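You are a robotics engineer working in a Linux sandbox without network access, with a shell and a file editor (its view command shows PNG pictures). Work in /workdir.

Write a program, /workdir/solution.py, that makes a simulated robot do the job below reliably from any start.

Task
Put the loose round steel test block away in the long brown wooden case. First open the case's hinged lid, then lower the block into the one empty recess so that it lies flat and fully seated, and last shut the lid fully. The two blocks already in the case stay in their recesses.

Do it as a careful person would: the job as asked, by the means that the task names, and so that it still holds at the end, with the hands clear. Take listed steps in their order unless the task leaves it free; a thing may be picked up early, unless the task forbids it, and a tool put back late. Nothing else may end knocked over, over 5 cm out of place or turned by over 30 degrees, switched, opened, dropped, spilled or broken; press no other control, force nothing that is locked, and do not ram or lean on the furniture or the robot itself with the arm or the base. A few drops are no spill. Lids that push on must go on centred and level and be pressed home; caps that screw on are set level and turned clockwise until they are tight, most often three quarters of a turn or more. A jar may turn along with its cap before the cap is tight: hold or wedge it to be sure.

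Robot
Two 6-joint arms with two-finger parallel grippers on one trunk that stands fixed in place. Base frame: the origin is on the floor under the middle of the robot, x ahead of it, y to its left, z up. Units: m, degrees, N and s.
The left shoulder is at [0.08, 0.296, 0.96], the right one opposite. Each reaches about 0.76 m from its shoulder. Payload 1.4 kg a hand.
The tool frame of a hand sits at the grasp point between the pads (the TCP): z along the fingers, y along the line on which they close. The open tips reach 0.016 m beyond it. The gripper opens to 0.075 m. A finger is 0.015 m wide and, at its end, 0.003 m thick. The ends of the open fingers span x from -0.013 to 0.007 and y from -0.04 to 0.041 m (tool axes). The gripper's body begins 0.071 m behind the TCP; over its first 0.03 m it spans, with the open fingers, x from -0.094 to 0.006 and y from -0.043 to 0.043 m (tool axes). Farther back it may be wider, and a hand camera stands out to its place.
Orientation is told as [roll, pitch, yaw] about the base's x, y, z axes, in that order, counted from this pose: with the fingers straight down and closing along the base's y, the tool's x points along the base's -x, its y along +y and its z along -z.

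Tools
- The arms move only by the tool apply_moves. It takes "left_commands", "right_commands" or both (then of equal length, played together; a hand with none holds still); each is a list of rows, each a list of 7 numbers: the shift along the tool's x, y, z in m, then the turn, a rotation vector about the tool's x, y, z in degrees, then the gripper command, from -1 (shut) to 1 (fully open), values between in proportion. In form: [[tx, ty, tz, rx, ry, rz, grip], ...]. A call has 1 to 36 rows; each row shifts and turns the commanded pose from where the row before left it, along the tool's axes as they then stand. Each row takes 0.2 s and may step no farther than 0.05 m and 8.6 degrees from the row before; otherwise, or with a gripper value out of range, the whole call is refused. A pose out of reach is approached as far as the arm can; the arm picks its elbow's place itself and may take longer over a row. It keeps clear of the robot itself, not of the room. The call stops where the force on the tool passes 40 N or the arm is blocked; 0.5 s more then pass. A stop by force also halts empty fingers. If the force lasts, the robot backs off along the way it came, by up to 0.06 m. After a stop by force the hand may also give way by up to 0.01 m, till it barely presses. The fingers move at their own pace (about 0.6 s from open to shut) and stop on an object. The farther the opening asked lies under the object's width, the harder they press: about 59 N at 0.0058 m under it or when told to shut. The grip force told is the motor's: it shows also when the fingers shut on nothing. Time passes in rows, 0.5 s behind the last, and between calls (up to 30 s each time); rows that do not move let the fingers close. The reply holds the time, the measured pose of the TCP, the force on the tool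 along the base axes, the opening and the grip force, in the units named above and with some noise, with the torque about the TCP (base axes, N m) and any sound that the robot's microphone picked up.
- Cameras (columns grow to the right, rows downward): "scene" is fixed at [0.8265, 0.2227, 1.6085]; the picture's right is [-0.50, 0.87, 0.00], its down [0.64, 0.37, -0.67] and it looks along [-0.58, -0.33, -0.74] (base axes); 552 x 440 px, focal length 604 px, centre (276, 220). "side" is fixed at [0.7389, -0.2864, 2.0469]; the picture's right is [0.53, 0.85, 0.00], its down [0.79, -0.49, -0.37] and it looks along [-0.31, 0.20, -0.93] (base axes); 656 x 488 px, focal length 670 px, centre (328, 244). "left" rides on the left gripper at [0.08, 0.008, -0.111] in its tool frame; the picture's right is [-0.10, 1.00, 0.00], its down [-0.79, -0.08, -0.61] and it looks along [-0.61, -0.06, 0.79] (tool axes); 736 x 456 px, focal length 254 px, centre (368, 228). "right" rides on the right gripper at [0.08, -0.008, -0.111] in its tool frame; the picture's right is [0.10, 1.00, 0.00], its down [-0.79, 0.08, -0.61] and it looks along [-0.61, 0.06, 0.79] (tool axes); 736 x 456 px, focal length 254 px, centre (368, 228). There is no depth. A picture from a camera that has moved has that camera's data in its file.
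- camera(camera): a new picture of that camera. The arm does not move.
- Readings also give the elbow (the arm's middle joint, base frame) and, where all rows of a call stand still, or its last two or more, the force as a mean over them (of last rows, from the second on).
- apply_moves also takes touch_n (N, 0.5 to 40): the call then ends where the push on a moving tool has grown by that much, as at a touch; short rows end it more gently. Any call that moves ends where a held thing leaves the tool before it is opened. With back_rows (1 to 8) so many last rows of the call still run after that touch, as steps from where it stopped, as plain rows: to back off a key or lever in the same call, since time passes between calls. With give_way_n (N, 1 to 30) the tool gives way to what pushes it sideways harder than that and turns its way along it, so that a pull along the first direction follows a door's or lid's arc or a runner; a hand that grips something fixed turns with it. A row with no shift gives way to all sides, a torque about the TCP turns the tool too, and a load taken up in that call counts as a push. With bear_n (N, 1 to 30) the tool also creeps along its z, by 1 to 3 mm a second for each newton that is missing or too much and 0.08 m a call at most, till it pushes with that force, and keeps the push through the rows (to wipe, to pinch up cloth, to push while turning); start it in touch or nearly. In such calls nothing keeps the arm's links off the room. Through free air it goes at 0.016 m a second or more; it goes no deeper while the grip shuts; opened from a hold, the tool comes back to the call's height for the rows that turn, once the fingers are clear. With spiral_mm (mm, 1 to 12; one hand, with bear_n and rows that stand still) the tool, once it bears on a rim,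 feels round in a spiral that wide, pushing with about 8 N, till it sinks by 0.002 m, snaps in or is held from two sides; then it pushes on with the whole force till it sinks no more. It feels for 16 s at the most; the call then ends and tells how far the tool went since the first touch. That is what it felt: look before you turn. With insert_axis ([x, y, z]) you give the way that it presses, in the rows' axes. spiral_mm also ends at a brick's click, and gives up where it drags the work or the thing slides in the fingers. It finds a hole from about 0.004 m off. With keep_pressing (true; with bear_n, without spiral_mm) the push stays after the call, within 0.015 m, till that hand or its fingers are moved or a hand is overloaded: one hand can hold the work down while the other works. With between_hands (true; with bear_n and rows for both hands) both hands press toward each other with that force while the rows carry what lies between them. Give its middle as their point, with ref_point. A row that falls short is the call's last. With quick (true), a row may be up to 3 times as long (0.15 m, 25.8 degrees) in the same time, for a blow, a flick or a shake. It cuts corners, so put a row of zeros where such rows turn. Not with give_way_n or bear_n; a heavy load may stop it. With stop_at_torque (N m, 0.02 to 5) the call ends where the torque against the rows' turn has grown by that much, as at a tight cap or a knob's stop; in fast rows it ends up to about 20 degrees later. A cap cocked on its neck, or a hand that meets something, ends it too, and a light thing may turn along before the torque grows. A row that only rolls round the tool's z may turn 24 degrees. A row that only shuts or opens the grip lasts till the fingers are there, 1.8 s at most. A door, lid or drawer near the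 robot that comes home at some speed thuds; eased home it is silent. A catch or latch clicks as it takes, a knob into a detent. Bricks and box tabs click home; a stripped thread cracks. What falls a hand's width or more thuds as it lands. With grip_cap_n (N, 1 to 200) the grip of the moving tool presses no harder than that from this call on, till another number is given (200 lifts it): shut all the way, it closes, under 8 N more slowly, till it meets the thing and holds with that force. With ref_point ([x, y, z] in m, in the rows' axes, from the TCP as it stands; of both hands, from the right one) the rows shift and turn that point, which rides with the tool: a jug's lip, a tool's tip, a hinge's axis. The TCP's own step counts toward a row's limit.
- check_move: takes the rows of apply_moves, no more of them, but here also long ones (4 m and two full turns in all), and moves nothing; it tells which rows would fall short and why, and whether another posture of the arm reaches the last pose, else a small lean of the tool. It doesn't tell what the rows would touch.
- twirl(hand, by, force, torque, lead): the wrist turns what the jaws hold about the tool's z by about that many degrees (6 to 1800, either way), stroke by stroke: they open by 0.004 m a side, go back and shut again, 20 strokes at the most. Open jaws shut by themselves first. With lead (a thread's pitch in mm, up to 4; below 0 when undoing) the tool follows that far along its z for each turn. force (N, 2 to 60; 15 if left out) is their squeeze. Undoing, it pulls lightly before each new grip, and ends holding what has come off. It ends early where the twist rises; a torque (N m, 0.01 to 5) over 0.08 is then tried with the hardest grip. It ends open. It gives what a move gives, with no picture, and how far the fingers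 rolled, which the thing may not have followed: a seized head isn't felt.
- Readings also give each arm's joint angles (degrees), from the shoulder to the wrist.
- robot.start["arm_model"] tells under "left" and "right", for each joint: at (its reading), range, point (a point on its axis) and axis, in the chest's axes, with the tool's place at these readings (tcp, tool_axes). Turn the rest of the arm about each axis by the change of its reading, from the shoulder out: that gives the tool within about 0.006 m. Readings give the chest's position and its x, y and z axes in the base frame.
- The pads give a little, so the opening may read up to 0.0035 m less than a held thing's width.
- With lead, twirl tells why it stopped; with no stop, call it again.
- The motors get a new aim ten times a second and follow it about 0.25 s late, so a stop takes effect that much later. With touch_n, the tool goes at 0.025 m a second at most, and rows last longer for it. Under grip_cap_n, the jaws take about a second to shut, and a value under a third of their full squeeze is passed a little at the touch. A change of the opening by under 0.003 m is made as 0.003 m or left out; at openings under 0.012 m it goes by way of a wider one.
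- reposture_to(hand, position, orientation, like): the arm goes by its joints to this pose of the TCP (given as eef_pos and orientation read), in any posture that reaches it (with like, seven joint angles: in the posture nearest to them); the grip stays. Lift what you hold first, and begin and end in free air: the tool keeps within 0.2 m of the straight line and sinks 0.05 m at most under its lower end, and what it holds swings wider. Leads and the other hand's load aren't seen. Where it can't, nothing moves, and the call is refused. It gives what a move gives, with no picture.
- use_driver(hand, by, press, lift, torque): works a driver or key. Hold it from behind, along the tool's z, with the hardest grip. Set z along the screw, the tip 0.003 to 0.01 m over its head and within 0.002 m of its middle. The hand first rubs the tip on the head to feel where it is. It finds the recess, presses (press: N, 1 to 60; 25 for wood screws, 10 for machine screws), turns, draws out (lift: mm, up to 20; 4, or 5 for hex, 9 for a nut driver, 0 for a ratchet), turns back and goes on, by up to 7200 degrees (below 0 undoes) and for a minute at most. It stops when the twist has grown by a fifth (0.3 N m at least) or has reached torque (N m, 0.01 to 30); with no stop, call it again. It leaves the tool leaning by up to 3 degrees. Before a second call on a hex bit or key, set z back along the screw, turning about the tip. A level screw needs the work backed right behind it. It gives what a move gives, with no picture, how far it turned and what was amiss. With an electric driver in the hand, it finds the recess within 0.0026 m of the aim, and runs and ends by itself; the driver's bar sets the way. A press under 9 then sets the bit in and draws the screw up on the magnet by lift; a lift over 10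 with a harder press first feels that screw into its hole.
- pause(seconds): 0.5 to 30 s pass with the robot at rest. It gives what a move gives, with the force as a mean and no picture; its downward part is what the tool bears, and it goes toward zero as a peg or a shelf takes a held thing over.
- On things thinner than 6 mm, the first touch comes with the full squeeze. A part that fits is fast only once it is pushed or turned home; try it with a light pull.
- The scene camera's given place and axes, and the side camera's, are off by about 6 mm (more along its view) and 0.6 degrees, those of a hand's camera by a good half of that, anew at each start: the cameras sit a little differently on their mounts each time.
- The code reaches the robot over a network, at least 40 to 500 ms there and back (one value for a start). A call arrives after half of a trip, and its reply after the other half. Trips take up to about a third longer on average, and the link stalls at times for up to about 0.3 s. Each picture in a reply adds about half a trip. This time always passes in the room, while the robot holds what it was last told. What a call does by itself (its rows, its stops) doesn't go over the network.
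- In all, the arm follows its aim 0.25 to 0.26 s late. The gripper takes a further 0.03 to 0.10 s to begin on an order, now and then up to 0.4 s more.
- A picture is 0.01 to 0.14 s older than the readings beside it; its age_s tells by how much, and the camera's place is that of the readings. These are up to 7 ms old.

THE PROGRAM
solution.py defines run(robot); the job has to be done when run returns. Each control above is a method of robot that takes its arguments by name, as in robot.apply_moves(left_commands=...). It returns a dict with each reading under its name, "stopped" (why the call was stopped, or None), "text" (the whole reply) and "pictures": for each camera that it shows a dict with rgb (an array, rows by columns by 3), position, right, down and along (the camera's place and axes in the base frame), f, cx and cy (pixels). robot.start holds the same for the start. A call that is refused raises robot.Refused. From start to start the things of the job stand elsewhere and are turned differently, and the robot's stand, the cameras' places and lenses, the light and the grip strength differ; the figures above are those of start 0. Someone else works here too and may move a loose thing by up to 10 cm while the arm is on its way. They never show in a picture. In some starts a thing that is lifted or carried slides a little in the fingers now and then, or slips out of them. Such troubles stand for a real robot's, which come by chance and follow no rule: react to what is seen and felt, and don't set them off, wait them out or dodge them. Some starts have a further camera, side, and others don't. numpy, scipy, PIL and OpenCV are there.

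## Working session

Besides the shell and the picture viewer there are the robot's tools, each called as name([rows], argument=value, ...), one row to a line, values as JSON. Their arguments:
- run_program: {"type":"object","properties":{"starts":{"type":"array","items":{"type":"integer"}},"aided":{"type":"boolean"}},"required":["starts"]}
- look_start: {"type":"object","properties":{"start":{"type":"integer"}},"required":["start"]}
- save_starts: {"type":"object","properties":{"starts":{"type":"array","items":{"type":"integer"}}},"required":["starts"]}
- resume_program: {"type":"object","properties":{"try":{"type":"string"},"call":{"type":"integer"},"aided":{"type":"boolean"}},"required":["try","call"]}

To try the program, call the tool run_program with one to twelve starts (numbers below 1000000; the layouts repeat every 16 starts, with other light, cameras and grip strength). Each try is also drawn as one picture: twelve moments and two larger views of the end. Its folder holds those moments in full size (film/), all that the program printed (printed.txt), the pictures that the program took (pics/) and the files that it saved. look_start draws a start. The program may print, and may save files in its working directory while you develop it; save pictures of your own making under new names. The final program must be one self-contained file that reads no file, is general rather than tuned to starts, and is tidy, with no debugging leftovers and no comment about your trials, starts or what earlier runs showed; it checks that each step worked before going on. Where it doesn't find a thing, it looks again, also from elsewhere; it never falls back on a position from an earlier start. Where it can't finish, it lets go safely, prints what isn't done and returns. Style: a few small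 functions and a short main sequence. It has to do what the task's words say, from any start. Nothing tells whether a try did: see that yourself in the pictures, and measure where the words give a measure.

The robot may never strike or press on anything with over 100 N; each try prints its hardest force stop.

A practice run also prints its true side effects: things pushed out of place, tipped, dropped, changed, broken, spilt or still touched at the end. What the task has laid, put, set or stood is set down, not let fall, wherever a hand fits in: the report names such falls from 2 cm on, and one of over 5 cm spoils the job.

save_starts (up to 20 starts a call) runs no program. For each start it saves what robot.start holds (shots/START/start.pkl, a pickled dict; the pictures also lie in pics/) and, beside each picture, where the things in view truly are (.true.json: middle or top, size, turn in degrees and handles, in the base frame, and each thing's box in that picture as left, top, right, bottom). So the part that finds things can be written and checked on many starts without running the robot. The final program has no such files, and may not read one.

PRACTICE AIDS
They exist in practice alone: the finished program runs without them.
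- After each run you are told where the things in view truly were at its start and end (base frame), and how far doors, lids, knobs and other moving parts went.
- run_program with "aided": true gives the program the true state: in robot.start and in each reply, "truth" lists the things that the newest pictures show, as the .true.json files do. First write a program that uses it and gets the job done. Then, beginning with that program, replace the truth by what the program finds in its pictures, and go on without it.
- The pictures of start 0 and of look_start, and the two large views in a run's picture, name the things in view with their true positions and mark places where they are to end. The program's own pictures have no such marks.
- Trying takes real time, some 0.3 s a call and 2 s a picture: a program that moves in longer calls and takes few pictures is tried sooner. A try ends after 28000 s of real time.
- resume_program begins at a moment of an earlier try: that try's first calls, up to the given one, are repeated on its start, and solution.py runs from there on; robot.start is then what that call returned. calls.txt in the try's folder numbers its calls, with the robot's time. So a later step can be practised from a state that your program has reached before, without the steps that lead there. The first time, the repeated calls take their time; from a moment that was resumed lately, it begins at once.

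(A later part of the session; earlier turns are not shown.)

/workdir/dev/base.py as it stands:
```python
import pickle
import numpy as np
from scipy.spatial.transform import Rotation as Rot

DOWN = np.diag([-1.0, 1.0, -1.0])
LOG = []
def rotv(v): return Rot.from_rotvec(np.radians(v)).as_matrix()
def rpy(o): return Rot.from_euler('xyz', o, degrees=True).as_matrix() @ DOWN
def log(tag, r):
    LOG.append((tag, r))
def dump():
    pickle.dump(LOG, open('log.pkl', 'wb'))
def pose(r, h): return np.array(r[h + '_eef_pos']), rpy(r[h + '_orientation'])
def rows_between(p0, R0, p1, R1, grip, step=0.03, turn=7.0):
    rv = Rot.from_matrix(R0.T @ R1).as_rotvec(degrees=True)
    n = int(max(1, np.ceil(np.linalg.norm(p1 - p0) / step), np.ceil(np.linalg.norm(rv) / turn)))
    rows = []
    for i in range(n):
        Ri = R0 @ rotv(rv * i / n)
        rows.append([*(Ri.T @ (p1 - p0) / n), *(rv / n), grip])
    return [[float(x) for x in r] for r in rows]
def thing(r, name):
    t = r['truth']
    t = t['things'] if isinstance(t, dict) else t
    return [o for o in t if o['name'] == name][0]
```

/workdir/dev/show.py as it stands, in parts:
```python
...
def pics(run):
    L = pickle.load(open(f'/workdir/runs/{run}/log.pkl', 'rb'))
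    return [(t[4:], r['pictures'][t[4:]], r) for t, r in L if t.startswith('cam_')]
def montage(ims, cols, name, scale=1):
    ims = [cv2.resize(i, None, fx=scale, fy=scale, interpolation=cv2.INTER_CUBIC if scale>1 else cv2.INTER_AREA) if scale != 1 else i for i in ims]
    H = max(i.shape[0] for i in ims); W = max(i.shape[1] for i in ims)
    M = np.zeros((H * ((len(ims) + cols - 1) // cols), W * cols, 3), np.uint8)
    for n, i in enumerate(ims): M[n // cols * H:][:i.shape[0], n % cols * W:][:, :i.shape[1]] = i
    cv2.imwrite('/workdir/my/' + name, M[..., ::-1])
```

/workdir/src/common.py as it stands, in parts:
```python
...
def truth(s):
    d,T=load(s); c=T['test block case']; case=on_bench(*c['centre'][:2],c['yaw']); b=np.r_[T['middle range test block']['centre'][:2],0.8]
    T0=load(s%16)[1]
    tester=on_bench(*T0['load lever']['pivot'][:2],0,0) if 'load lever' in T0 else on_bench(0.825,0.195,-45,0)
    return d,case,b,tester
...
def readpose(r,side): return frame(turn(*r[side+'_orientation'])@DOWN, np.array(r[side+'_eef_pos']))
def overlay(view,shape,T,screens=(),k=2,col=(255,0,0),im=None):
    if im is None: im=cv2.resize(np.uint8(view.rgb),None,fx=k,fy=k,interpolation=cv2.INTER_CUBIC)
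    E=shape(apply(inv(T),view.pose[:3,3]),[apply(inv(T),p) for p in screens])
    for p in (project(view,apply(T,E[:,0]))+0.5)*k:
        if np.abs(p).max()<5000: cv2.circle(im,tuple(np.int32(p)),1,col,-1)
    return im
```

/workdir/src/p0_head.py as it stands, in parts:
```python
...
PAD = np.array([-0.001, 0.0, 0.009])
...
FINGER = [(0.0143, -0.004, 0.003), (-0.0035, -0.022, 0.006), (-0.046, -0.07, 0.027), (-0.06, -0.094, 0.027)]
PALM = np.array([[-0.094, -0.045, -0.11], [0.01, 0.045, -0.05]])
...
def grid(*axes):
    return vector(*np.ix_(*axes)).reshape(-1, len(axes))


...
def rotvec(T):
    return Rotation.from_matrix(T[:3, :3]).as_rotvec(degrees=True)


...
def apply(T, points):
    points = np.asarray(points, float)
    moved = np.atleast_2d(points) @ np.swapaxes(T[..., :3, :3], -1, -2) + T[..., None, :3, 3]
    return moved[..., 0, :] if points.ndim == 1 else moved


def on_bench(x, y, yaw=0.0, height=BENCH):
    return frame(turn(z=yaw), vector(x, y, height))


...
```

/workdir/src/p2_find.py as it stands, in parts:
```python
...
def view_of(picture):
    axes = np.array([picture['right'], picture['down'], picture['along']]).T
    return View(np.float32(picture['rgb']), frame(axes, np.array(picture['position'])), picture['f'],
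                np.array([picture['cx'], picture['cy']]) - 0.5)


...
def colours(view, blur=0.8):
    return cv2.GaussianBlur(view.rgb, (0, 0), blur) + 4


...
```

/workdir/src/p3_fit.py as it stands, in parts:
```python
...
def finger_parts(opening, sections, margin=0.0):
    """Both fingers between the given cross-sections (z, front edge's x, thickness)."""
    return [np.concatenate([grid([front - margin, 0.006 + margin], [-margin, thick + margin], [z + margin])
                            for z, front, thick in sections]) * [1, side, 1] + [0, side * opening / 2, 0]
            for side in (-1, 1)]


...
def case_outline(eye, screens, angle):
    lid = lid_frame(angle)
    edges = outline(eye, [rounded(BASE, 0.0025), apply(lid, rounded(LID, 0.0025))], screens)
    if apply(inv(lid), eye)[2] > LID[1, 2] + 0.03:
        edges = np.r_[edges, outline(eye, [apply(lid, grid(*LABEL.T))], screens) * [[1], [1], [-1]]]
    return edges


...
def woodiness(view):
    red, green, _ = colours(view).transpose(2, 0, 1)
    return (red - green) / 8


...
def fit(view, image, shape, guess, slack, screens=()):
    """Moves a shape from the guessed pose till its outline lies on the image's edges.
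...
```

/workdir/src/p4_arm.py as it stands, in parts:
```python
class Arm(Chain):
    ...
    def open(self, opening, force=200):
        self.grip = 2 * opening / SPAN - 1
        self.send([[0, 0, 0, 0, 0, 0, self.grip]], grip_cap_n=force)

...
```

```bash
cd /workdir/src; cat p4_arm.py dbg.py common.py x_collect.py; cat t_plan.py t_plan4.py
```

```text
class Arm(Chain):
    """One arm and its camera. Poses are true ones: what the camera shows corrects the motors' readings."""

    def __init__(self, robot, side):
        super().__init__(robot.start, side)
        self.robot, self.side, self.grip = robot, side, 1.0
        self.note(robot.start)
        self.aim, self.way = self.read, np.zeros(6)
        self.shift, self.twist = np.zeros(3), np.eye(3)
        view = view_of(robot.start['pictures'][side])
        self.lens, self.lens_errors = inv(self.read) @ view.pose, []
        self.calibrate(view)
        self.home = frame(DOWN, np.r_[self.point[0, :2] + [0.14, 0], 0.99])

    def note(self, reply):
        self.read = frame(turn(*reply[self.side + '_orientation']) @ DOWN, np.array(reply[self.side + '_eef_pos']))
        self.width = reply[self.side + '_grip_width']

    def tool(self):
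        return frame(self.twist @ self.read[:3, :3], self.read[:3, 3] + self.shift)

    def joints_for(self, T):
        return self.joints(frame(self.twist.T @ T[..., :3, :3], T[..., :3, 3] - self.shift))

    def send(self, rows, **options):
        for first in range(0, len(rows), 36):
            reply = self.robot.apply_moves(**{self.side + '_commands': rows[first:first + 36]}, **options)
            self.note(reply)
            if reply['stopped'] or 'out of reach' in reply['text']:
                self.aim, self.way = self.read, np.zeros(6)
                raise Trouble(f"the {self.side} arm stopped: {reply['stopped'] or 'out of reach'}")

    def drive(self, goals, stride):
        """Runs the joints through the goals, taking up a joint's dead band wherever it turns round."""
        q = self.joints(self.read)
        lag, aims = np.clip(self.joints(self.aim) - q, -3, 3), []
        for goal in goals:
            moves = np.abs(goal - q) > 0.08
            way = np.where(moves, np.sign(goal - q), self.way)
            lag, self.way = lag + PLAY * (way - self.way), way
            aims += [q + lag, np.where(moves, goal, q) + lag]
            q = aims[-1] - lag
        rows = []
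        for aim in self.pose(np.clip(aims, self.low + 0.5, self.high - 0.5)):
            step = inv(self.aim) @ aim
            count = int(np.ceil(max(norm(step[:3, 3]) / stride, norm(rotvec(step)) / 7) - 0.01))
            for i in range(count):
                part = rotvec(step) / count
                rows.append([*map(float, np.r_[spin(-i * part) @ step[:3, 3] / count, part]), self.grip])
            self.aim = aim if count else self.aim
        self.send(rows)

    def move(self, goal, within=0.0015):
        """A short straight move, repeated till the readings show the goal."""
        for _ in range(4):
            step = inv(self.tool()) @ goal
            if norm(apply(step, PAD) - PAD) < within and norm(rotvec(step)) < 1.5:
                break
            shares = np.linspace(0, 1, int(norm(step[:3, 3]) / 0.02) + 2)[1:, None]
            self.drive(self.joints_for(self.tool() @ frame(spin(shares * rotvec(step)), shares * step[:3, 3])), 0.012)

    def sweep(self, goal):
        """A move that is straight in the joints."""
        q = self.joints(self.read)
        self.drive(np.linspace(q, goal, int(np.abs(goal - q).max() / 4) + 2)[1:], 0.035)

    def open(self, opening, force=200):
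        self.grip = 2 * opening / SPAN - 1
        self.send([[0, 0, 0, 0, 0, 0, self.grip]], grip_cap_n=force)

    def calibrate(self, view):
        """Measures how the camera sits on its mount from where the fingertips show."""
        view = view._replace(pose=self.lens)
        tips, rest = finger_parts(self.width, FINGER[:2]), finger_parts(self.width, FINGER[1:], 0.0003)
        darkness = -np.log(colours(view)[..., 0]) / 0.15
        T, share = fit(view, darkness, lambda eye, _: outline(eye, tips, rest), np.eye(4), (0.005, 0.3))
        if share > 0.85:
            self.lens_errors.append(apply(T, PAD) - PAD)

    def look(self):
        view = view_of(self.robot.camera(camera=self.side)['pictures'][self.side])
        if self.grip > 0 and len(self.lens_errors) < 5:
            self.calibrate(view)
        error = np.median(self.lens_errors, 0) if self.lens_errors else np.zeros(3)
        return view._replace(pose=self.tool() @ frame(at=-error) @ self.lens)

    def screens(self):
        parts = [*finger_parts(self.width, FINGER[:2], 0.002), *finger_parts(self.width, FINGER[1:], 0.002), grid(*PALM.T)]
        return [apply(self.tool(), part) for part in parts]

    def correct(self, known, seen):
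        """Corrects the readings so that a thing seen at one pose comes to lie at its known pose."""
        tool = known @ inv(seen) @ self.tool()
        self.shift, self.twist = tool[:3, 3] - self.read[:3, 3], tool[:3, :3] @ self.read[:3, :3].T


import pickle
LOG = []
class Spy:
    def __init__(self, robot):
        self._r = robot; self.start = robot.start; self.Refused = robot.Refused; self.last = robot.start
        LOG.append(('start', robot.start))
    def __getattr__(self, name):
        def call(**k):
            r = getattr(self._r, name)(**k)
            if name == 'camera':
                r['reading'] = self.last; LOG.append(('cam_' + k['camera'], r))
            else:
                self.last = r; r['args'] = k; LOG.append((name, r))
                extra = [l for l in r['text'].split('\n') if not l.startswith(('time', 'left_', 'right_', 'chest')) and 'joints allow' not in l]
                if extra or r['stopped']: print('   !!', r['time'], r['stopped'], extra)
            return r
        return call
_run = run
def run(robot):
    np.set_printoptions(suppress=True, precision=1, linewidth=200)
    try: _run(Spy(robot))
    finally: pickle.dump(LOG, open('log.pkl', 'wb'))
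import sys, time, glob, pickle; sys.path.insert(0,'/workdir/dev')
for f in sorted(glob.glob('/workdir/src/p[0-9]_*.py')): exec(compile(open(f).read(), f, 'exec'))
from lay import load
from show import montage, pics
np.set_printoptions(suppress=True, linewidth=250, precision=1)
def truth(s):
    d,T=load(s); c=T['test block case']; case=on_bench(*c['centre'][:2],c['yaw']); b=np.r_[T['middle range test block']['centre'][:2],0.8]
    T0=load(s%16)[1]
    tester=on_bench(*T0['load lever']['pivot'][:2],0,0) if 'load lever' in T0 else on_bench(0.825,0.195,-45,0)
    return d,case,b,tester
def diff(A,B):
    return np.r_[(A[:2,3]-B[:2,3])*1000, rotvec(A@inv(B))[2]]
def readpose(r,side): return frame(turn(*r[side+'_orientation'])@DOWN, np.array(r[side+'_eef_pos']))
def overlay(view,shape,T,screens=(),k=2,col=(255,0,0),im=None):
    if im is None: im=cv2.resize(np.uint8(view.rgb),None,fx=k,fy=k,interpolation=cv2.INTER_CUBIC)
    E=shape(apply(inv(T),view.pose[:3,3]),[apply(inv(T),p) for p in screens])
    for p in (project(view,apply(T,E[:,0]))+0.5)*k:
        if np.abs(p).max()<5000: cv2.circle(im,tuple(np.int32(p)),1,col,-1)
    return im
def run(robot):
    arms = [Arm(robot, s) for s in ('right', 'left')]
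    for a in arms:
        q, h = a.joints(a.read), a.joints(a.home)
        a.sweep(np.r_[q[0], h[1:5], q[5]]); a.sweep(h)
    print([(a.read[:3, 3] - a.home[:3, 3]) * 1000 for a in arms], h)
    for c in robot.start['pictures']: robot.camera(camera=c)
import sys, time; sys.path.insert(0,'/workdir/dev')
exec(open('p0_head.py').read()+open('p1_chain.py').read())
from lay import load
np.set_printoptions(suppress=True, linewidth=250, precision=1)
def truth(s):
    d,T=load(s); c=T['test block case']; case=on_bench(*c['centre'][:2],c['yaw']); b=np.r_[T['middle range test block']['centre'][:2],0.8]
    tester=on_bench(*T['load lever']['pivot'][:2],0,0) if 'load lever' in T else on_bench(0.86,0.30,-45,0)
    return d,case,b,tester
def room(tester):
    return [(tester,b) for b in TESTER]+[(np.eye(4),b) for b in TRUNK]
def pinch(angle, flip, tilt, skew):
    lid=lid_frame(angle)
    R=spin(skew[...,None]*lid[...,:3,1])@turn(x=tilt)@turn(z=90+flip)@DOWN
    aim=np.radians(tilt+angle+np.where(flip>0,21,-21))
    stagger=TAB_WIDTH/2*np.sin(np.radians(np.abs(skew)))
    at=apply(lid,TAB)-(stagger*np.cos(aim))[...,None]*lid[...,:3,2]
    return frame(R,at,PAD), 2-np.abs(stagger*np.sin(aim))/0.003
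def plan_swing(ch, case, boxes, top):
    angles=np.linspace(0,top,8)
    styles=grid([0,180],np.arange(-75,86,5),np.arange(-24,25,6))
    T,hold=pinch(angles,*styles.T[...,None])
    ease=np.minimum(hold,ch.ease(case@T,boxes+[(case,BASE),(case@lid_frame(angles),LID)],0.04))
    cost=np.exp(-3*ease)+1000*(ease<0.1)+np.abs(styles[:,2:])/200
    jump=((styles[:,None]-styles)**2)@[1,1e-4,4e-4]
    total,routes=cost[:,0],np.arange(len(styles))[:,None]
    for c in cost.T[1:]:
        best=(total+jump).argmin(1)
        total,routes=(total+jump).min(1)+c,np.c_[routes[best],np.arange(len(styles))]
    r=routes[total.argmin()]
    return total.min(),styles[r],ease[r,np.arange(8)]
if __name__=='__main__':
  for s in range(16):
    d,case,b,tester=truth(s); t=time.time()
    for side in ('right','left'):
        c,st,e=plan_swing(Chain(d,side),case,room(tester),OPEN)
        if c<1000: print(s,side,round(c,2),st[0,0],st[:,1],st[:,2],e,round(time.time()-t,1))
exec(open('t_plan.py').read().split("if __name__")[0])
exec(open('t_plan3.py').read().split("if __name__")[0].split("\n",1)[1])
def grasp(foot, heading, tilt):
    height=0.0015+0.007*(np.cos(np.radians(tilt))+np.abs(np.sin(np.radians(tilt))))
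    return frame(turn(y=-tilt,z=heading)@DOWN, foot+np.multiply.outer(height,UP), PAD)
tilts=np.arange(0,51,5.); heads=np.arange(-180,180,5.)
for s in range(16):
    d,case,b,tester=truth(s)
    boxes=room(tester)+[(case,BASE),(case@lid_frame(OPEN),LID)]
    for side in ('right','left'):
        ch=Chain(d,side); E=[]
        for foot in (b,apply(case,RECESSES[0])):
            T=grasp(foot,heads[None,:],tilts[:,None])
            T=np.stack([T,frame(at=0.05*UP)@T],-3)
            E.append(ch.ease(T,boxes,0.07).min(-1))
        both=np.minimum(E[0].max(1),E[1].max(1)); i=both.argmax()
        yaw=np.degrees(np.arctan2(case[1,0],case[0,0]))
        print(s,side,'pick',E[0].max(1),'place',E[1].max(1),'| tilt',tilts[i],'h',heads[E[0][i].argmax()],heads[E[1][i].argmax()],'rel',round((heads[E[1][i].argmax()]-yaw-90+180)%360-180))
```

View /workdir/start0/pics/000_scene.png

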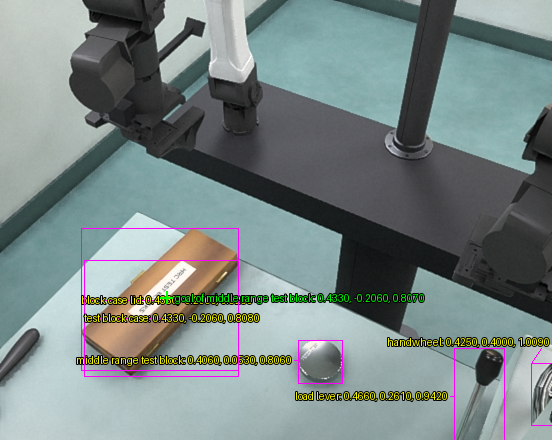

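```bash
cd /workdir; ls; ls runs; ls runs/* | head -80; cat dev/show.py dev/lay.py; cat src/t_tester.py src/t_block.py; cat shots/0/pics/*scene*.true.json | head -120
```

```text
dev
my
pics
runs
shots
solution.py
src
start0
002_start1
003_start7
004_start7
005_start7
006_start2
007_start7
008_start1
008_start8
011_start11
011_start3
runs/002_start1:
calls.txt
film
film.png
log.pkl
pics
printed.txt
solution.py

runs/003_start7:
calls.txt
film
film.png
log.pkl
pics
printed.txt
solution.py

runs/004_start7:
calls.txt
film
film.png
log.pkl
pics
printed.txt
solution.py

runs/005_start7:
calls.txt
film
film.png
log.pkl
pics
printed.txt
solution.py

runs/006_start2:
calls.txt
film
film.png
log.pkl
pics
printed.txt
solution.py

runs/007_start7:
calls.txt
film
film.png
pics
printed.txt
solution.py

runs/008_start1:
calls.txt
film
film.png
log.pkl
pics
printed.txt
solution.py

runs/008_start8:
calls.txt
film
film.png
log.pkl
pics
printed.txt
solution.py

runs/011_start11:
calls.txt
film
film.png
log.pkl
pics
printed.txt
solution.py

import pickle, sys, cv2, numpy as np
from base import *
def project(pic, P):
    d = np.asarray(P, float) - pic['position']
    z = d @ pic['along']
    return np.stack([pic['cx'] + pic['f'] * (d @ pic['right']) / z, pic['cy'] + pic['f'] * (d @ pic['down']) / z], -1)
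def pics(run):
    L = pickle.load(open(f'/workdir/runs/{run}/log.pkl', 'rb'))
    return [(t[4:], r['pictures'][t[4:]], r) for t, r in L if t.startswith('cam_')]
def montage(ims, cols, name, scale=1):
    ims = [cv2.resize(i, None, fx=scale, fy=scale, interpolation=cv2.INTER_CUBIC if scale>1 else cv2.INTER_AREA) if scale != 1 else i for i in ims]
    H = max(i.shape[0] for i in ims); W = max(i.shape[1] for i in ims)
    M = np.zeros((H * ((len(ims) + cols - 1) // cols), W * cols, 3), np.uint8)
    for n, i in enumerate(ims): M[n // cols * H:][:i.shape[0], n % cols * W:][:, :i.shape[1]] = i
    cv2.imwrite('/workdir/my/' + name, M[..., ::-1])
import pickle, json, glob, numpy as np
def load(s):
    d = pickle.load(open(f'/workdir/shots/{s}/start.pkl', 'rb'))
    T = {}
    for f in glob.glob(f'/workdir/shots/{s}/pics/*.true.json'):
        for o in json.load(open(f))['things']: T[o['name']] = o
    return d, T
exec(open('common.py').read())
for s in range(int(sys.argv[1]),56,2):
    d,case,b,tester=truth(s); out=[]; t=time.time(); V={k:view_of(p) for k,p in d['pictures'].items()}
    for cams in (['scene'],['scene','side']):
        P=[V[c] for c in cams]
        T,q=find_tester(P,[V['left'],V['right']]); C,a,qc=find_case(P)
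        out+=[*diff(T,tester),q,*diff(C,case),a,qc]
    print(s,*out)
exec(open('common.py').read())
def variants(values):
    v=values.reshape(len(values),4,-1,3)
    d=v-np.median(v[:,3],1)[:,None,None]
    grey,lum=d[...,0]-d[...,1],np.abs(d[...,1])
    out=[]
    for k,cap,ocap in ((.15,.06,.15),(.25,.06,.25),(.25,.08,.2),(.4,.08,.3),(.3,.05,.25)):
        e=np.clip((grey+k*lum)[:,:3]/cap,0,1).min(1); o=np.clip((np.abs(grey)+k*lum)[:,3]/ocap,0,1)
        out.append(np.nan_to_num(e*(1-o)).mean(-1))
    return np.array(out)
res=[]
for s in range(56):
    d,case,b,tester=truth(s)
    for cam in ('scene','side'):
        pic=d['pictures'][cam]
        pl=grid(np.arange(0.25,0.8,0.005),np.arange(-0.45,0.35,0.005),[0])
        pts=apply(on_bench(*pl.T),[0,0,0.0]); loc=apply(inv(tester),pts)
        pl=pl[(loc[:,0]>-0.21)&(loc[:,1]<0.0)&(loc[:,1]>-0.67)&(box_distance(case,BASE,pts)>0.02)]
        probes = np.r_[ring(0.027, 0.01, 20),ring(0.02, 0.01, 20),ring(0.012, 0.01, 20), ring(0.043, 0.005, 20)]
        V=variants(sample(np.log(colours(pic,1.2)),project(pic,apply(on_bench(*pl.T),probes))))
        near=norm(pl[:,:2]-b[:2],axis=1)<0.05
        res.append((s,cam=='side',*V[:,near].max(1),*V[:,~near].max(1),*pl[~near][V[-1,~near].argmax(),:2]))
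res=np.array(res); np.set_printoptions(precision=2)
n=(res.shape[1]-4)//2
print('true pct',np.percentile(res[:,2:2+n],[0,2,5,10,50],axis=0)); print('false pct',np.percentile(res[:,2+n:-2],[50,90,100],axis=0))
print(res[((res[:,2:2+n]-res[:,2+n:-2])<0.15)[:,-1]][:15])
{"time_s": 0.0, "things": [{"name": "block case lid", "centre": [0.433, -0.206, 0.828], "handles": [[0.428, -0.261, 0.822]], "moves": "turns", "axis": [-1.0, 0.1, 0.0], "pivot": [0.438, -0.157, 0.816], "now": -0.0, "shut_open": [0.0, 105.0], "box": [81, 228, 238, 370]}, {"name": "middle range test block", "centre": [0.406, 0.053, 0.806], "size": [0.064, 0.064, 0.012], "yaw": -10.0, "tilt": 0, "foot_top_z": [0.8, 0.812], "box": [298, 340, 342, 383]}, {"name": "block case", "top": [0.433, -0.206, 0.807], "size": [0.236, 0.082], "yaw": -6.0}, {"name": "load lever", "centre": [0.466, 0.261, 0.942], "handles": [[0.427, 0.255, 1.009]], "moves": "turns", "axis": [0.0, 1.0, 0.0], "pivot": [0.49, 0.285, 0.9], "now": -0.0, "shut_open": [0.0, 60.0], "box": [454, 348, 504, 440]}, {"name": "handwheel", "centre": [0.425, 0.4, 1.009], "handles": [[0.339, 0.4, 1.05]], "moves": "turns", "axis": [0.0, 0.0, -1.0], "pivot": [0.428, 0.4, 1.0], "now": -0.0, "shut_open": [-1350.0, 1560.0], "box": [531, 363, 552, 425]}, {"name": "anvil", "centre": [0.428, 0.4, 1.129], "moves": "slides", "axis": [0.0, 0.0, 1.0], "now": -0.0, "shut_open": [-0.03, 0.035]}, {"name": "test block case", "centre": [0.433, -0.206, 0.808], "size": [0.25, 0.096, 0.016], "yaw": -6.0, "tilt": 0, "foot_top_z": [0.8, 0.816], "box": [84, 260, 238, 376]}, {"name": "load dial", "centre": [0.45, 0.272, 1.41], "handles": [[0.45, 0.269, 1.41]], "moves": "turns", "axis": [0.0, 1.0, 0.0], "pivot": [0.45, 0.285, 1.41], "now": 60.0, "shut_open": [-60.0, 60.0]}]}
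```

```bash
cd /workdir/src; cat > t_m.py <<'E'
exec(open('common.py').read())
ims=[]
for run in ('011_start3','011_start11'):
    for c,p,r in pics(run): ims.append(p['rgb'])
montage(ims,4,'tuck.png',0.6)
E
python3 t_m.py; cat o1.txt | cut -c1-160 | head -30
```

```text
0 10.333333333333417 1.6666666666667052 -0.33333333333333337 0.40378627 2.8333333333334654 6.0000000000002 1.000000000000001 0.0 0.74767095 8.33333333333347 2.0
2 14.666666666667162 -13.333333333333336 -1.6666666666666659 0.35714015 4.666666666666874 2.666666666666928 -1.5000000000000098 0.0 0.7775094 -0.666666666666260
4 8.000000000000117 -5.99999999999995 -0.2999999999999999 0.51503325 12.166666666666991 -4.666666666666098 1.4920782541379666e-14 0.0 0.9189189 9.66666666666676
6 11.333333333333417 -4.3333333333333 -1.1333333333333337 0.68330437 8.833333333333693 5.500000000000324 -0.49999999999999334 0.0 0.7466691 7.000000000000117 8.
8 7.000000000000117 82.33333333333331 0.6333333333333329 0.43315715 16.166666666666995 -9.666666666666323 0.9999999999999929 0.0 0.63656205 10.666666666666714 -
10 -8.333333333333304 -21.999999999999993 0.16666666666666682 0.48513937 -19.6666666666665 -0.8333333333330611 -0.9999999999999756 0.0 0.69985026 -6.00000000000
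12 -8.999999999999897 -1.0000000000000009 -0.9333333333333333 0.55274785 -14.166666666666439 -0.9999999999996348 -0.499999999999983 0.0 0.8618946 -0.66666666666
14 11.00000000000012 -16.000000000000014 0.7000000000000004 0.3740502 2.166666666666872 6.5000000000003455 -0.4999999999999952 0.0 0.86770344 9.000000000000007 
16 12.00000000000012 -10.666666666666602 -0.4999999999999999 0.618862 2.833333333333521 3.500000000000197 0.999999999999993 0.0 0.9400871 4.666666666666819 -0.9
18 -425.6666666666666 -204.33333333333334 87.5 0.29437023 -4.4999999999997815 1.8333333333336033 0.4999999999999918 0.0 0.90362257 -7.333333333332859 10.6666666
20 13.666666666666828 -16.666666666666718 -1.6999999999999995 0.50390714 10.500000000000288 -7.9999999999994795 -0.5000000000000077 0.0 0.86803454 7.66666666666
22 11.00000000000012 -20.333333333333343 -0.03333333333333364 0.35886234 -3.666666666666374 4.666666666666986 -1.5000000000000302 0.0 0.74322134 9.6666666666668
24 -0.6666666666665377 -4.9999999999999485 1.4000000000000001 0.46861672 4.500000000000393 -11.333333333332995 0.4999999999999821 0.0 0.9054677 2.33333333333340
26 4.000000000000226 -5.999999999999978 0.7333333333333333 0.47984317 -1.3333333333330755 -2.499999999999697 0.49999999999997524 0.0 0.89830065 -2.3333333333331
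28 6.000000000000005 15.999999999999986 0.8666666666666667 0.57855994 5.833333333333579 8.166666666667055 -0.499999999999983 0.0 0.90899205 4.333333333333411 4.
30 -4.666666666666597 -8.333333333333359 0.1333333333333333 0.43592814 -14.49999999999979 -5.16666666666632 -0.4999999999999952 0.0 0.6511676 -2.666666666666595
32 -16.666666666666607 24.66666666666667 0.33333333333333337 0.39016286 3.666666666666818 8.500000000000203 0.4999999999999731 0.0 0.8838041 7.000000000000117 4
34 -6.6666666666662655 17.99999999999999 2.566666666666659 0.32126215 -3.666666666666485 -6.499999999999728 2.9861638052448023e-14 0.0 0.91608787 -9.33333333333
36 -5.99999999999995 20.666666666666668 1.5 0.44526157 -2.8333333333330213 13.666666666667243 0.9999999999999992 0.0 0.85755914 12.333333333333417 -12.000000000
38 15.333333333333421 -2.333333333333326 0.033333333333333375 0.6279106 4.66666666666693 8.000000000000346 -2.2586957318833218e-14 0.0 0.9532339 9.3333333333334
40 -2.333333333333243 -8.6666666666666 -0.8000000000000002 0.47766602 -1.3333333333329644 -4.66666666666632 0.9999999999999929 0.0 0.91542166 -1.666666666666594
42 -3.9999999999998925 -0.3333333333333244 0.30000000000000004 0.4945409 -5.499999999999727 -2.4999999999997247 1.0931068425166822e-14 0.0 0.6990204 -3.99999999
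44 7.333333333333414 -28.33333333333335 -0.19999999999999965 0.4190119 -0.8333333333331305 -12.666666666666279 -0.499999999999983 0.0 0.8923154 1.11022302462515
46 4.333333333333411 -3.0000000000000027 -0.4666666666666666 0.49294457 -1.1666666666664272 0.6666666666670096 0.49999999999999334 0.0 0.9504431 0.3333333333334
48 -1.333333333333242 4.000000000000059 -0.9999999999999997 0.29325 0.33333333333346316 6.0000000000002 3.3606417225204814e-15 0.0 0.82272226 18.333333333333535
50 -3.9999999999995595 16.666666666666636 -0.7333333333333265 0.43610564 -9.499999999999787 14.333333333333615 1.4999999999999374 0.0 0.69418526 -1.666666666666
52 -9.333333333333194 -9.000000000000007 -0.6666666666666665 0.52485687 -6.999999999999673 -7.1666666666661545 1.4920782541379666e-14 0.0 0.8746546 -8.333333333
54 7.333333333333414 6.000000000000033 0.06666666666666696 0.63501865 6.333333333333635 3.8333333333336745 -2.2586957318833218e-14 0.0 0.93029004 4.333333333333
```

View /workdir/my/tuck.png

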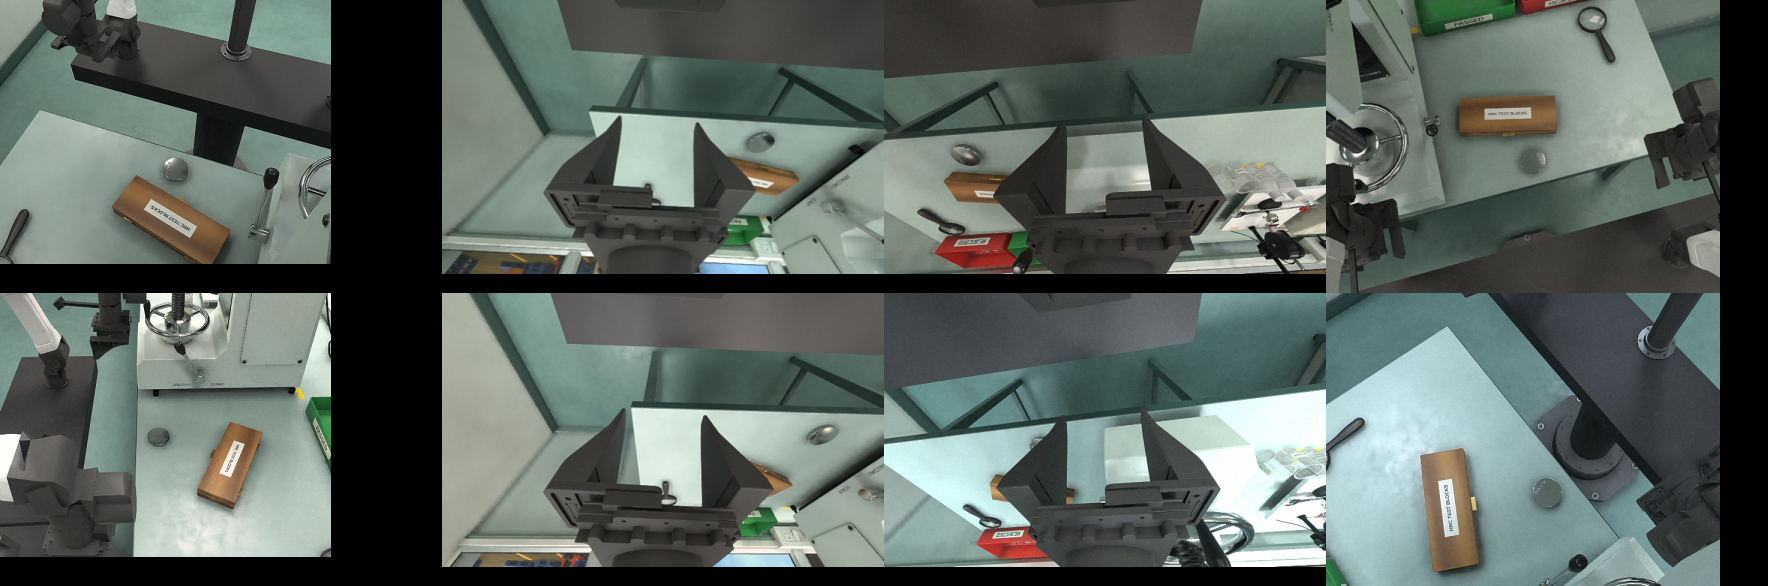

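```bash
cd /workdir/src; cat > t_fit.py <<'E'
exec(open('common.py').read())
ims=[]
for run in ('005_start7','008_start1','008_start8'):
    d,case,b,tester=truth(int(run.split('start')[1]))
    for c,p,r in pics(run):
        if c not in('left','right'): continue
        rd=r['reading']; v=view_of(p); tool=readpose(rd,c); w=rd[c+'_grip_width']
        scr=[apply(tool,q) for q in [*finger_parts(w, FINGER[:2], 0.002), *finger_parts(w, FINGER[1:], 0.002), grid(*PALM.T)]]
        ang=[o['now'] for o in r['truth'] if o['name']=='block case lid'] if 'truth' in r else []
        ang=ang[0] if ang else 0
        t=time.time()
        sh=lambda e,s: case_outline(e,s,ang)
        T,q=fit(v,woodiness(v),sh,case,(0.01,3.5),scr)
        B,qb=fit(v,np.log(colours(v))/0.1,block_outline,T@inv(case)@on_bench(*b[:2]),(0.006,1.5),scr)
        E=T@inv(case)
        print(run,c,round(ang),round(q,2),(apply(E,apply(tool,PAD))-apply(tool,PAD))*1000,rotvec(E),'| block',round(qb,2),(apply(inv(T),B[:3,3])-apply(inv(case),b))*1000,round(time.time()-t,2))
        ims.append(overlay(v,block_outline,B,scr,col=(0,0,255),im=overlay(v,sh,T,scr,k=1),k=1))
montage(ims[:20],4,'fit.png',0.66)
E
python3 t_fit.py
```

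```text
005_start7 right 0 0.89 [-0.3  1.2  1.2] [ 1.6  0.4 -3.1] | block 0.0 [-0.  0. -0.] 0.23
005_start7 right 0 0.83 [0.5 1.9 1.2] [ 1.7  0.2 -2.9] | block 0.0 [0. 0. 0.] 0.15
005_start7 right 7 0.93 [-2.5  0.8  3.7] [ 0.5 -0.6 -3.8] | block 0.0 [-0.  0.  0.] 0.22
005_start7 right 24 0.9 [-1.9  1.6  4. ] [ 0.7 -0.3 -3.5] | block 0.0 [0. 0. 0.] 0.23
005_start7 right 55 0.84 [-1.4  4.   2.9] [ 0.8 -0.1 -3.4] | block 0.85 [ 0.3 -0.3  1.1] 0.38
005_start7 right 82 0.79 [-0.9  4.4  3.3] [ 1.3  0.2 -3.1] | block 0.76 [ 0.4  0.1 -1.2] 0.43
005_start7 right 98 0.71 [-1.6  4.5  3.8] [ 1.5  0.2 -3.2] | block 0.45 [ 0.5 -0.6 -1.6] 0.28
005_start7 right 105 0.7 [-1.1  1.8  4.3] [ 1.6  0.1 -3.5] | block 0.15 [ 1.5  0.  -0.8] 0.31
005_start7 right 105 0.9 [-1.5  1.2  2.8] [ 0.9 -0.7 -3.9] | block 0.27 [ 0.5 -1.1 -0.7] 0.36
005_start7 right 105 0.76 [-0.2 -0.2  3. ] [ 0.7  0.2 -3.4] | block 0.0 [0. 0. 0.] 0.29
005_start7 right 105 0.81 [-0.8  1.3  3.5] [ 1.4 -1.6 -3.9] | block 0.64 [ 2.  -1.7 -1.9] 0.28
005_start7 right 105 0.49 [0.7 4.  3.1] [-0.8 -1.4 -3.9] | block 0.15 [ 1.7  9.1 16.6] 0.27
005_start7 right 105 0.74 [-1.7  3.7  5.8] [ 4.2 -2.7 -2.4] | block 0.0 [0. 0. 0.] 0.26
008_start1 right 0 0.99 [-0.1  4.4  7.2] [ 0.3 -3.1  1.2] | block 0.0 [0. 0. 0.] 0.19
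008_start1 right 0 0.98 [0.9 3.4 7. ] [ 0.3 -3.2  1.1] | block 0.0 [-0. -0.  0.] 0.19
008_start1 right 0 0.99 [1.  2.5 7.8] [ 0.5 -3.2  1.1] | block 0.0 [-0. -0. -0.] 0.18
008_start1 right 0 1.0 [1.  2.8 7.5] [ 0.4 -3.1  0.9] | block 0.0 [0. 0. 0.] 0.31
008_start1 right 0 0.99 [-2.5  4.2 10.5] [ 0.2 -2.9  0.6] | block 0.0 [-0.  0. -0.] 0.26
008_start1 right 0 0.97 [-1.1  1.9 10.5] [-0.  -2.9  0.3] | block 0.0 [-0.  0.  0.] 0.2
008_start1 right 0 0.99 [-2.8  5.  10.4] [ 0.1 -3.   0.6] | block 0.0 [-0. -0.  0.] 0.2
008_start1 right 0 0.97 [-1.5  2.3 10.6] [ 0.  -2.9  0.3] | block 0.0 [0. 0. 0.] 0.21
008_start1 right 0 1.0 [-0.4  1.3 13. ] [ 0.  -3.4 -0.3] | block 0.0 [0. 0. 0.] 0.17
008_start1 right 0 0.99 [-2.3  4.1 11.9] [-0.1 -3.3 -0.4] | block 0.0 [-0. -0.  0.] 0.15
008_start1 right 0 1.0 [-1.9  4.3 12.9] [-0.  -3.4 -0.4] | block 0.0 [0. 0. 0.] 0.17
008_start1 right 0 1.0 [-2.1  3.7 11.9] [-0.  -3.3 -0.2] | block 0.0 [-0. -0. -0.] 0.17
008_start1 right 0 1.0 [-0.5  6.   7.9] [ 0.  -3.3  0.7] | block 0.0 [-0. -0.  0.] 0.22
008_start1 right 0 1.0 [0.1 5.6 8.6] [ 0.2 -3.5  0.8] | block 0.0 [-0.  0.  0.] 0.23
008_start1 right 0 1.0 [1.4 4.2 8.7] [ 0.1 -3.5  0.5] | block 0.0 [-0. -0. -0.] 0.2
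008_start1 right 0 0.95 [-0.4  4.5  8.8] [ 0.3 -3.2  1. ] | block 0.0 [-0.  0.  0.] 0.22
008_start8 right 0 1.0 [-1.2 -7.1  3.5] [ 0.5 -0.7  1.1] | block 0.82 [0.8 1.4 0.5] 0.31
008_start8 right 0 1.0 [-2.1 -4.8  3.4] [ 0.5 -1.   1.1] | block 0.82 [0.9 0.5 1.2] 0.27
008_start8 right 0 0.99 [-1.5 -5.5  3.2] [ 0.5 -0.7  1.3] | block 0.79 [0.2 1.9 0. ] 0.28
008_start8 right 0 1.0 [-1.6 -6.7  3.8] [ 0.5 -1.   1. ] | block 0.82 [0.5 1.2 0.6] 0.29
008_start8 right 0 0.98 [-3.8 -4.5  2.2] [ 0.2 -0.8  1.2] | block 0.0 [-0.  0.  0.] 0.2
008_start8 right 0 0.99 [-3.9 -4.3  2.3] [ 0.2 -0.8  1.2] | block 0.0 [-0.  0. -0.] 0.27
008_start8 right 0 0.98 [-2.7 -6.8  2.5] [ 0.3 -0.8  1. ] | block 0.0 [-0. -0.  0.] 0.21
008_start8 right 0 0.98 [-4.1 -4.2  2.4] [ 0.3 -0.8  1.3] | block 0.0 [0. 0. 0.] 0.2
008_start8 right 0 1.0 [ 1.8 -6.4 -0.5] [ 0.2 -1.   1. ] | block 0.86 [0.2 0.9 0.6] 0.21
008_start8 right 0 1.0 [ 0.3 -4.3 -0.4] [ 0.2 -1.   1.1] | block 0.0 [-0. -0. -0.] 0.16
008_start8 right 0 1.0 [ 0.8 -5.3 -0.3] [ 0.1 -1.   1. ] | block 0.0 [0. 0. 0.] 0.17
008_start8 right 0 1.0 [ 0.4 -4.1 -0.1] [ 0.2 -0.9  1.2] | block 0.0 [-0.  0. -0.] 0.14
008_start8 right 0 0.99 [-2.1 -4.5  2.1] [ 0.6 -1.   1.3] | block 0.68 [0.1 1.6 0.5] 0.28
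008_start8 right 0 0.99 [-2.5 -4.1  3. ] [ 0.6 -1.1  1.1] | block 0.7 [1.6 0.2 1.5] 0.29
008_start8 right 0 0.95 [-2.6 -4.5  2.6] [ 0.4 -0.8  1.3] | block 0.61 [0.6 2.  0.2] 0.29
008_start8 right 0 0.94 [-2.3 -5.3  2.9] [ 0.5 -0.7  1.3] | block 0.77 [0.7 1.8 0.2] 0.29
```

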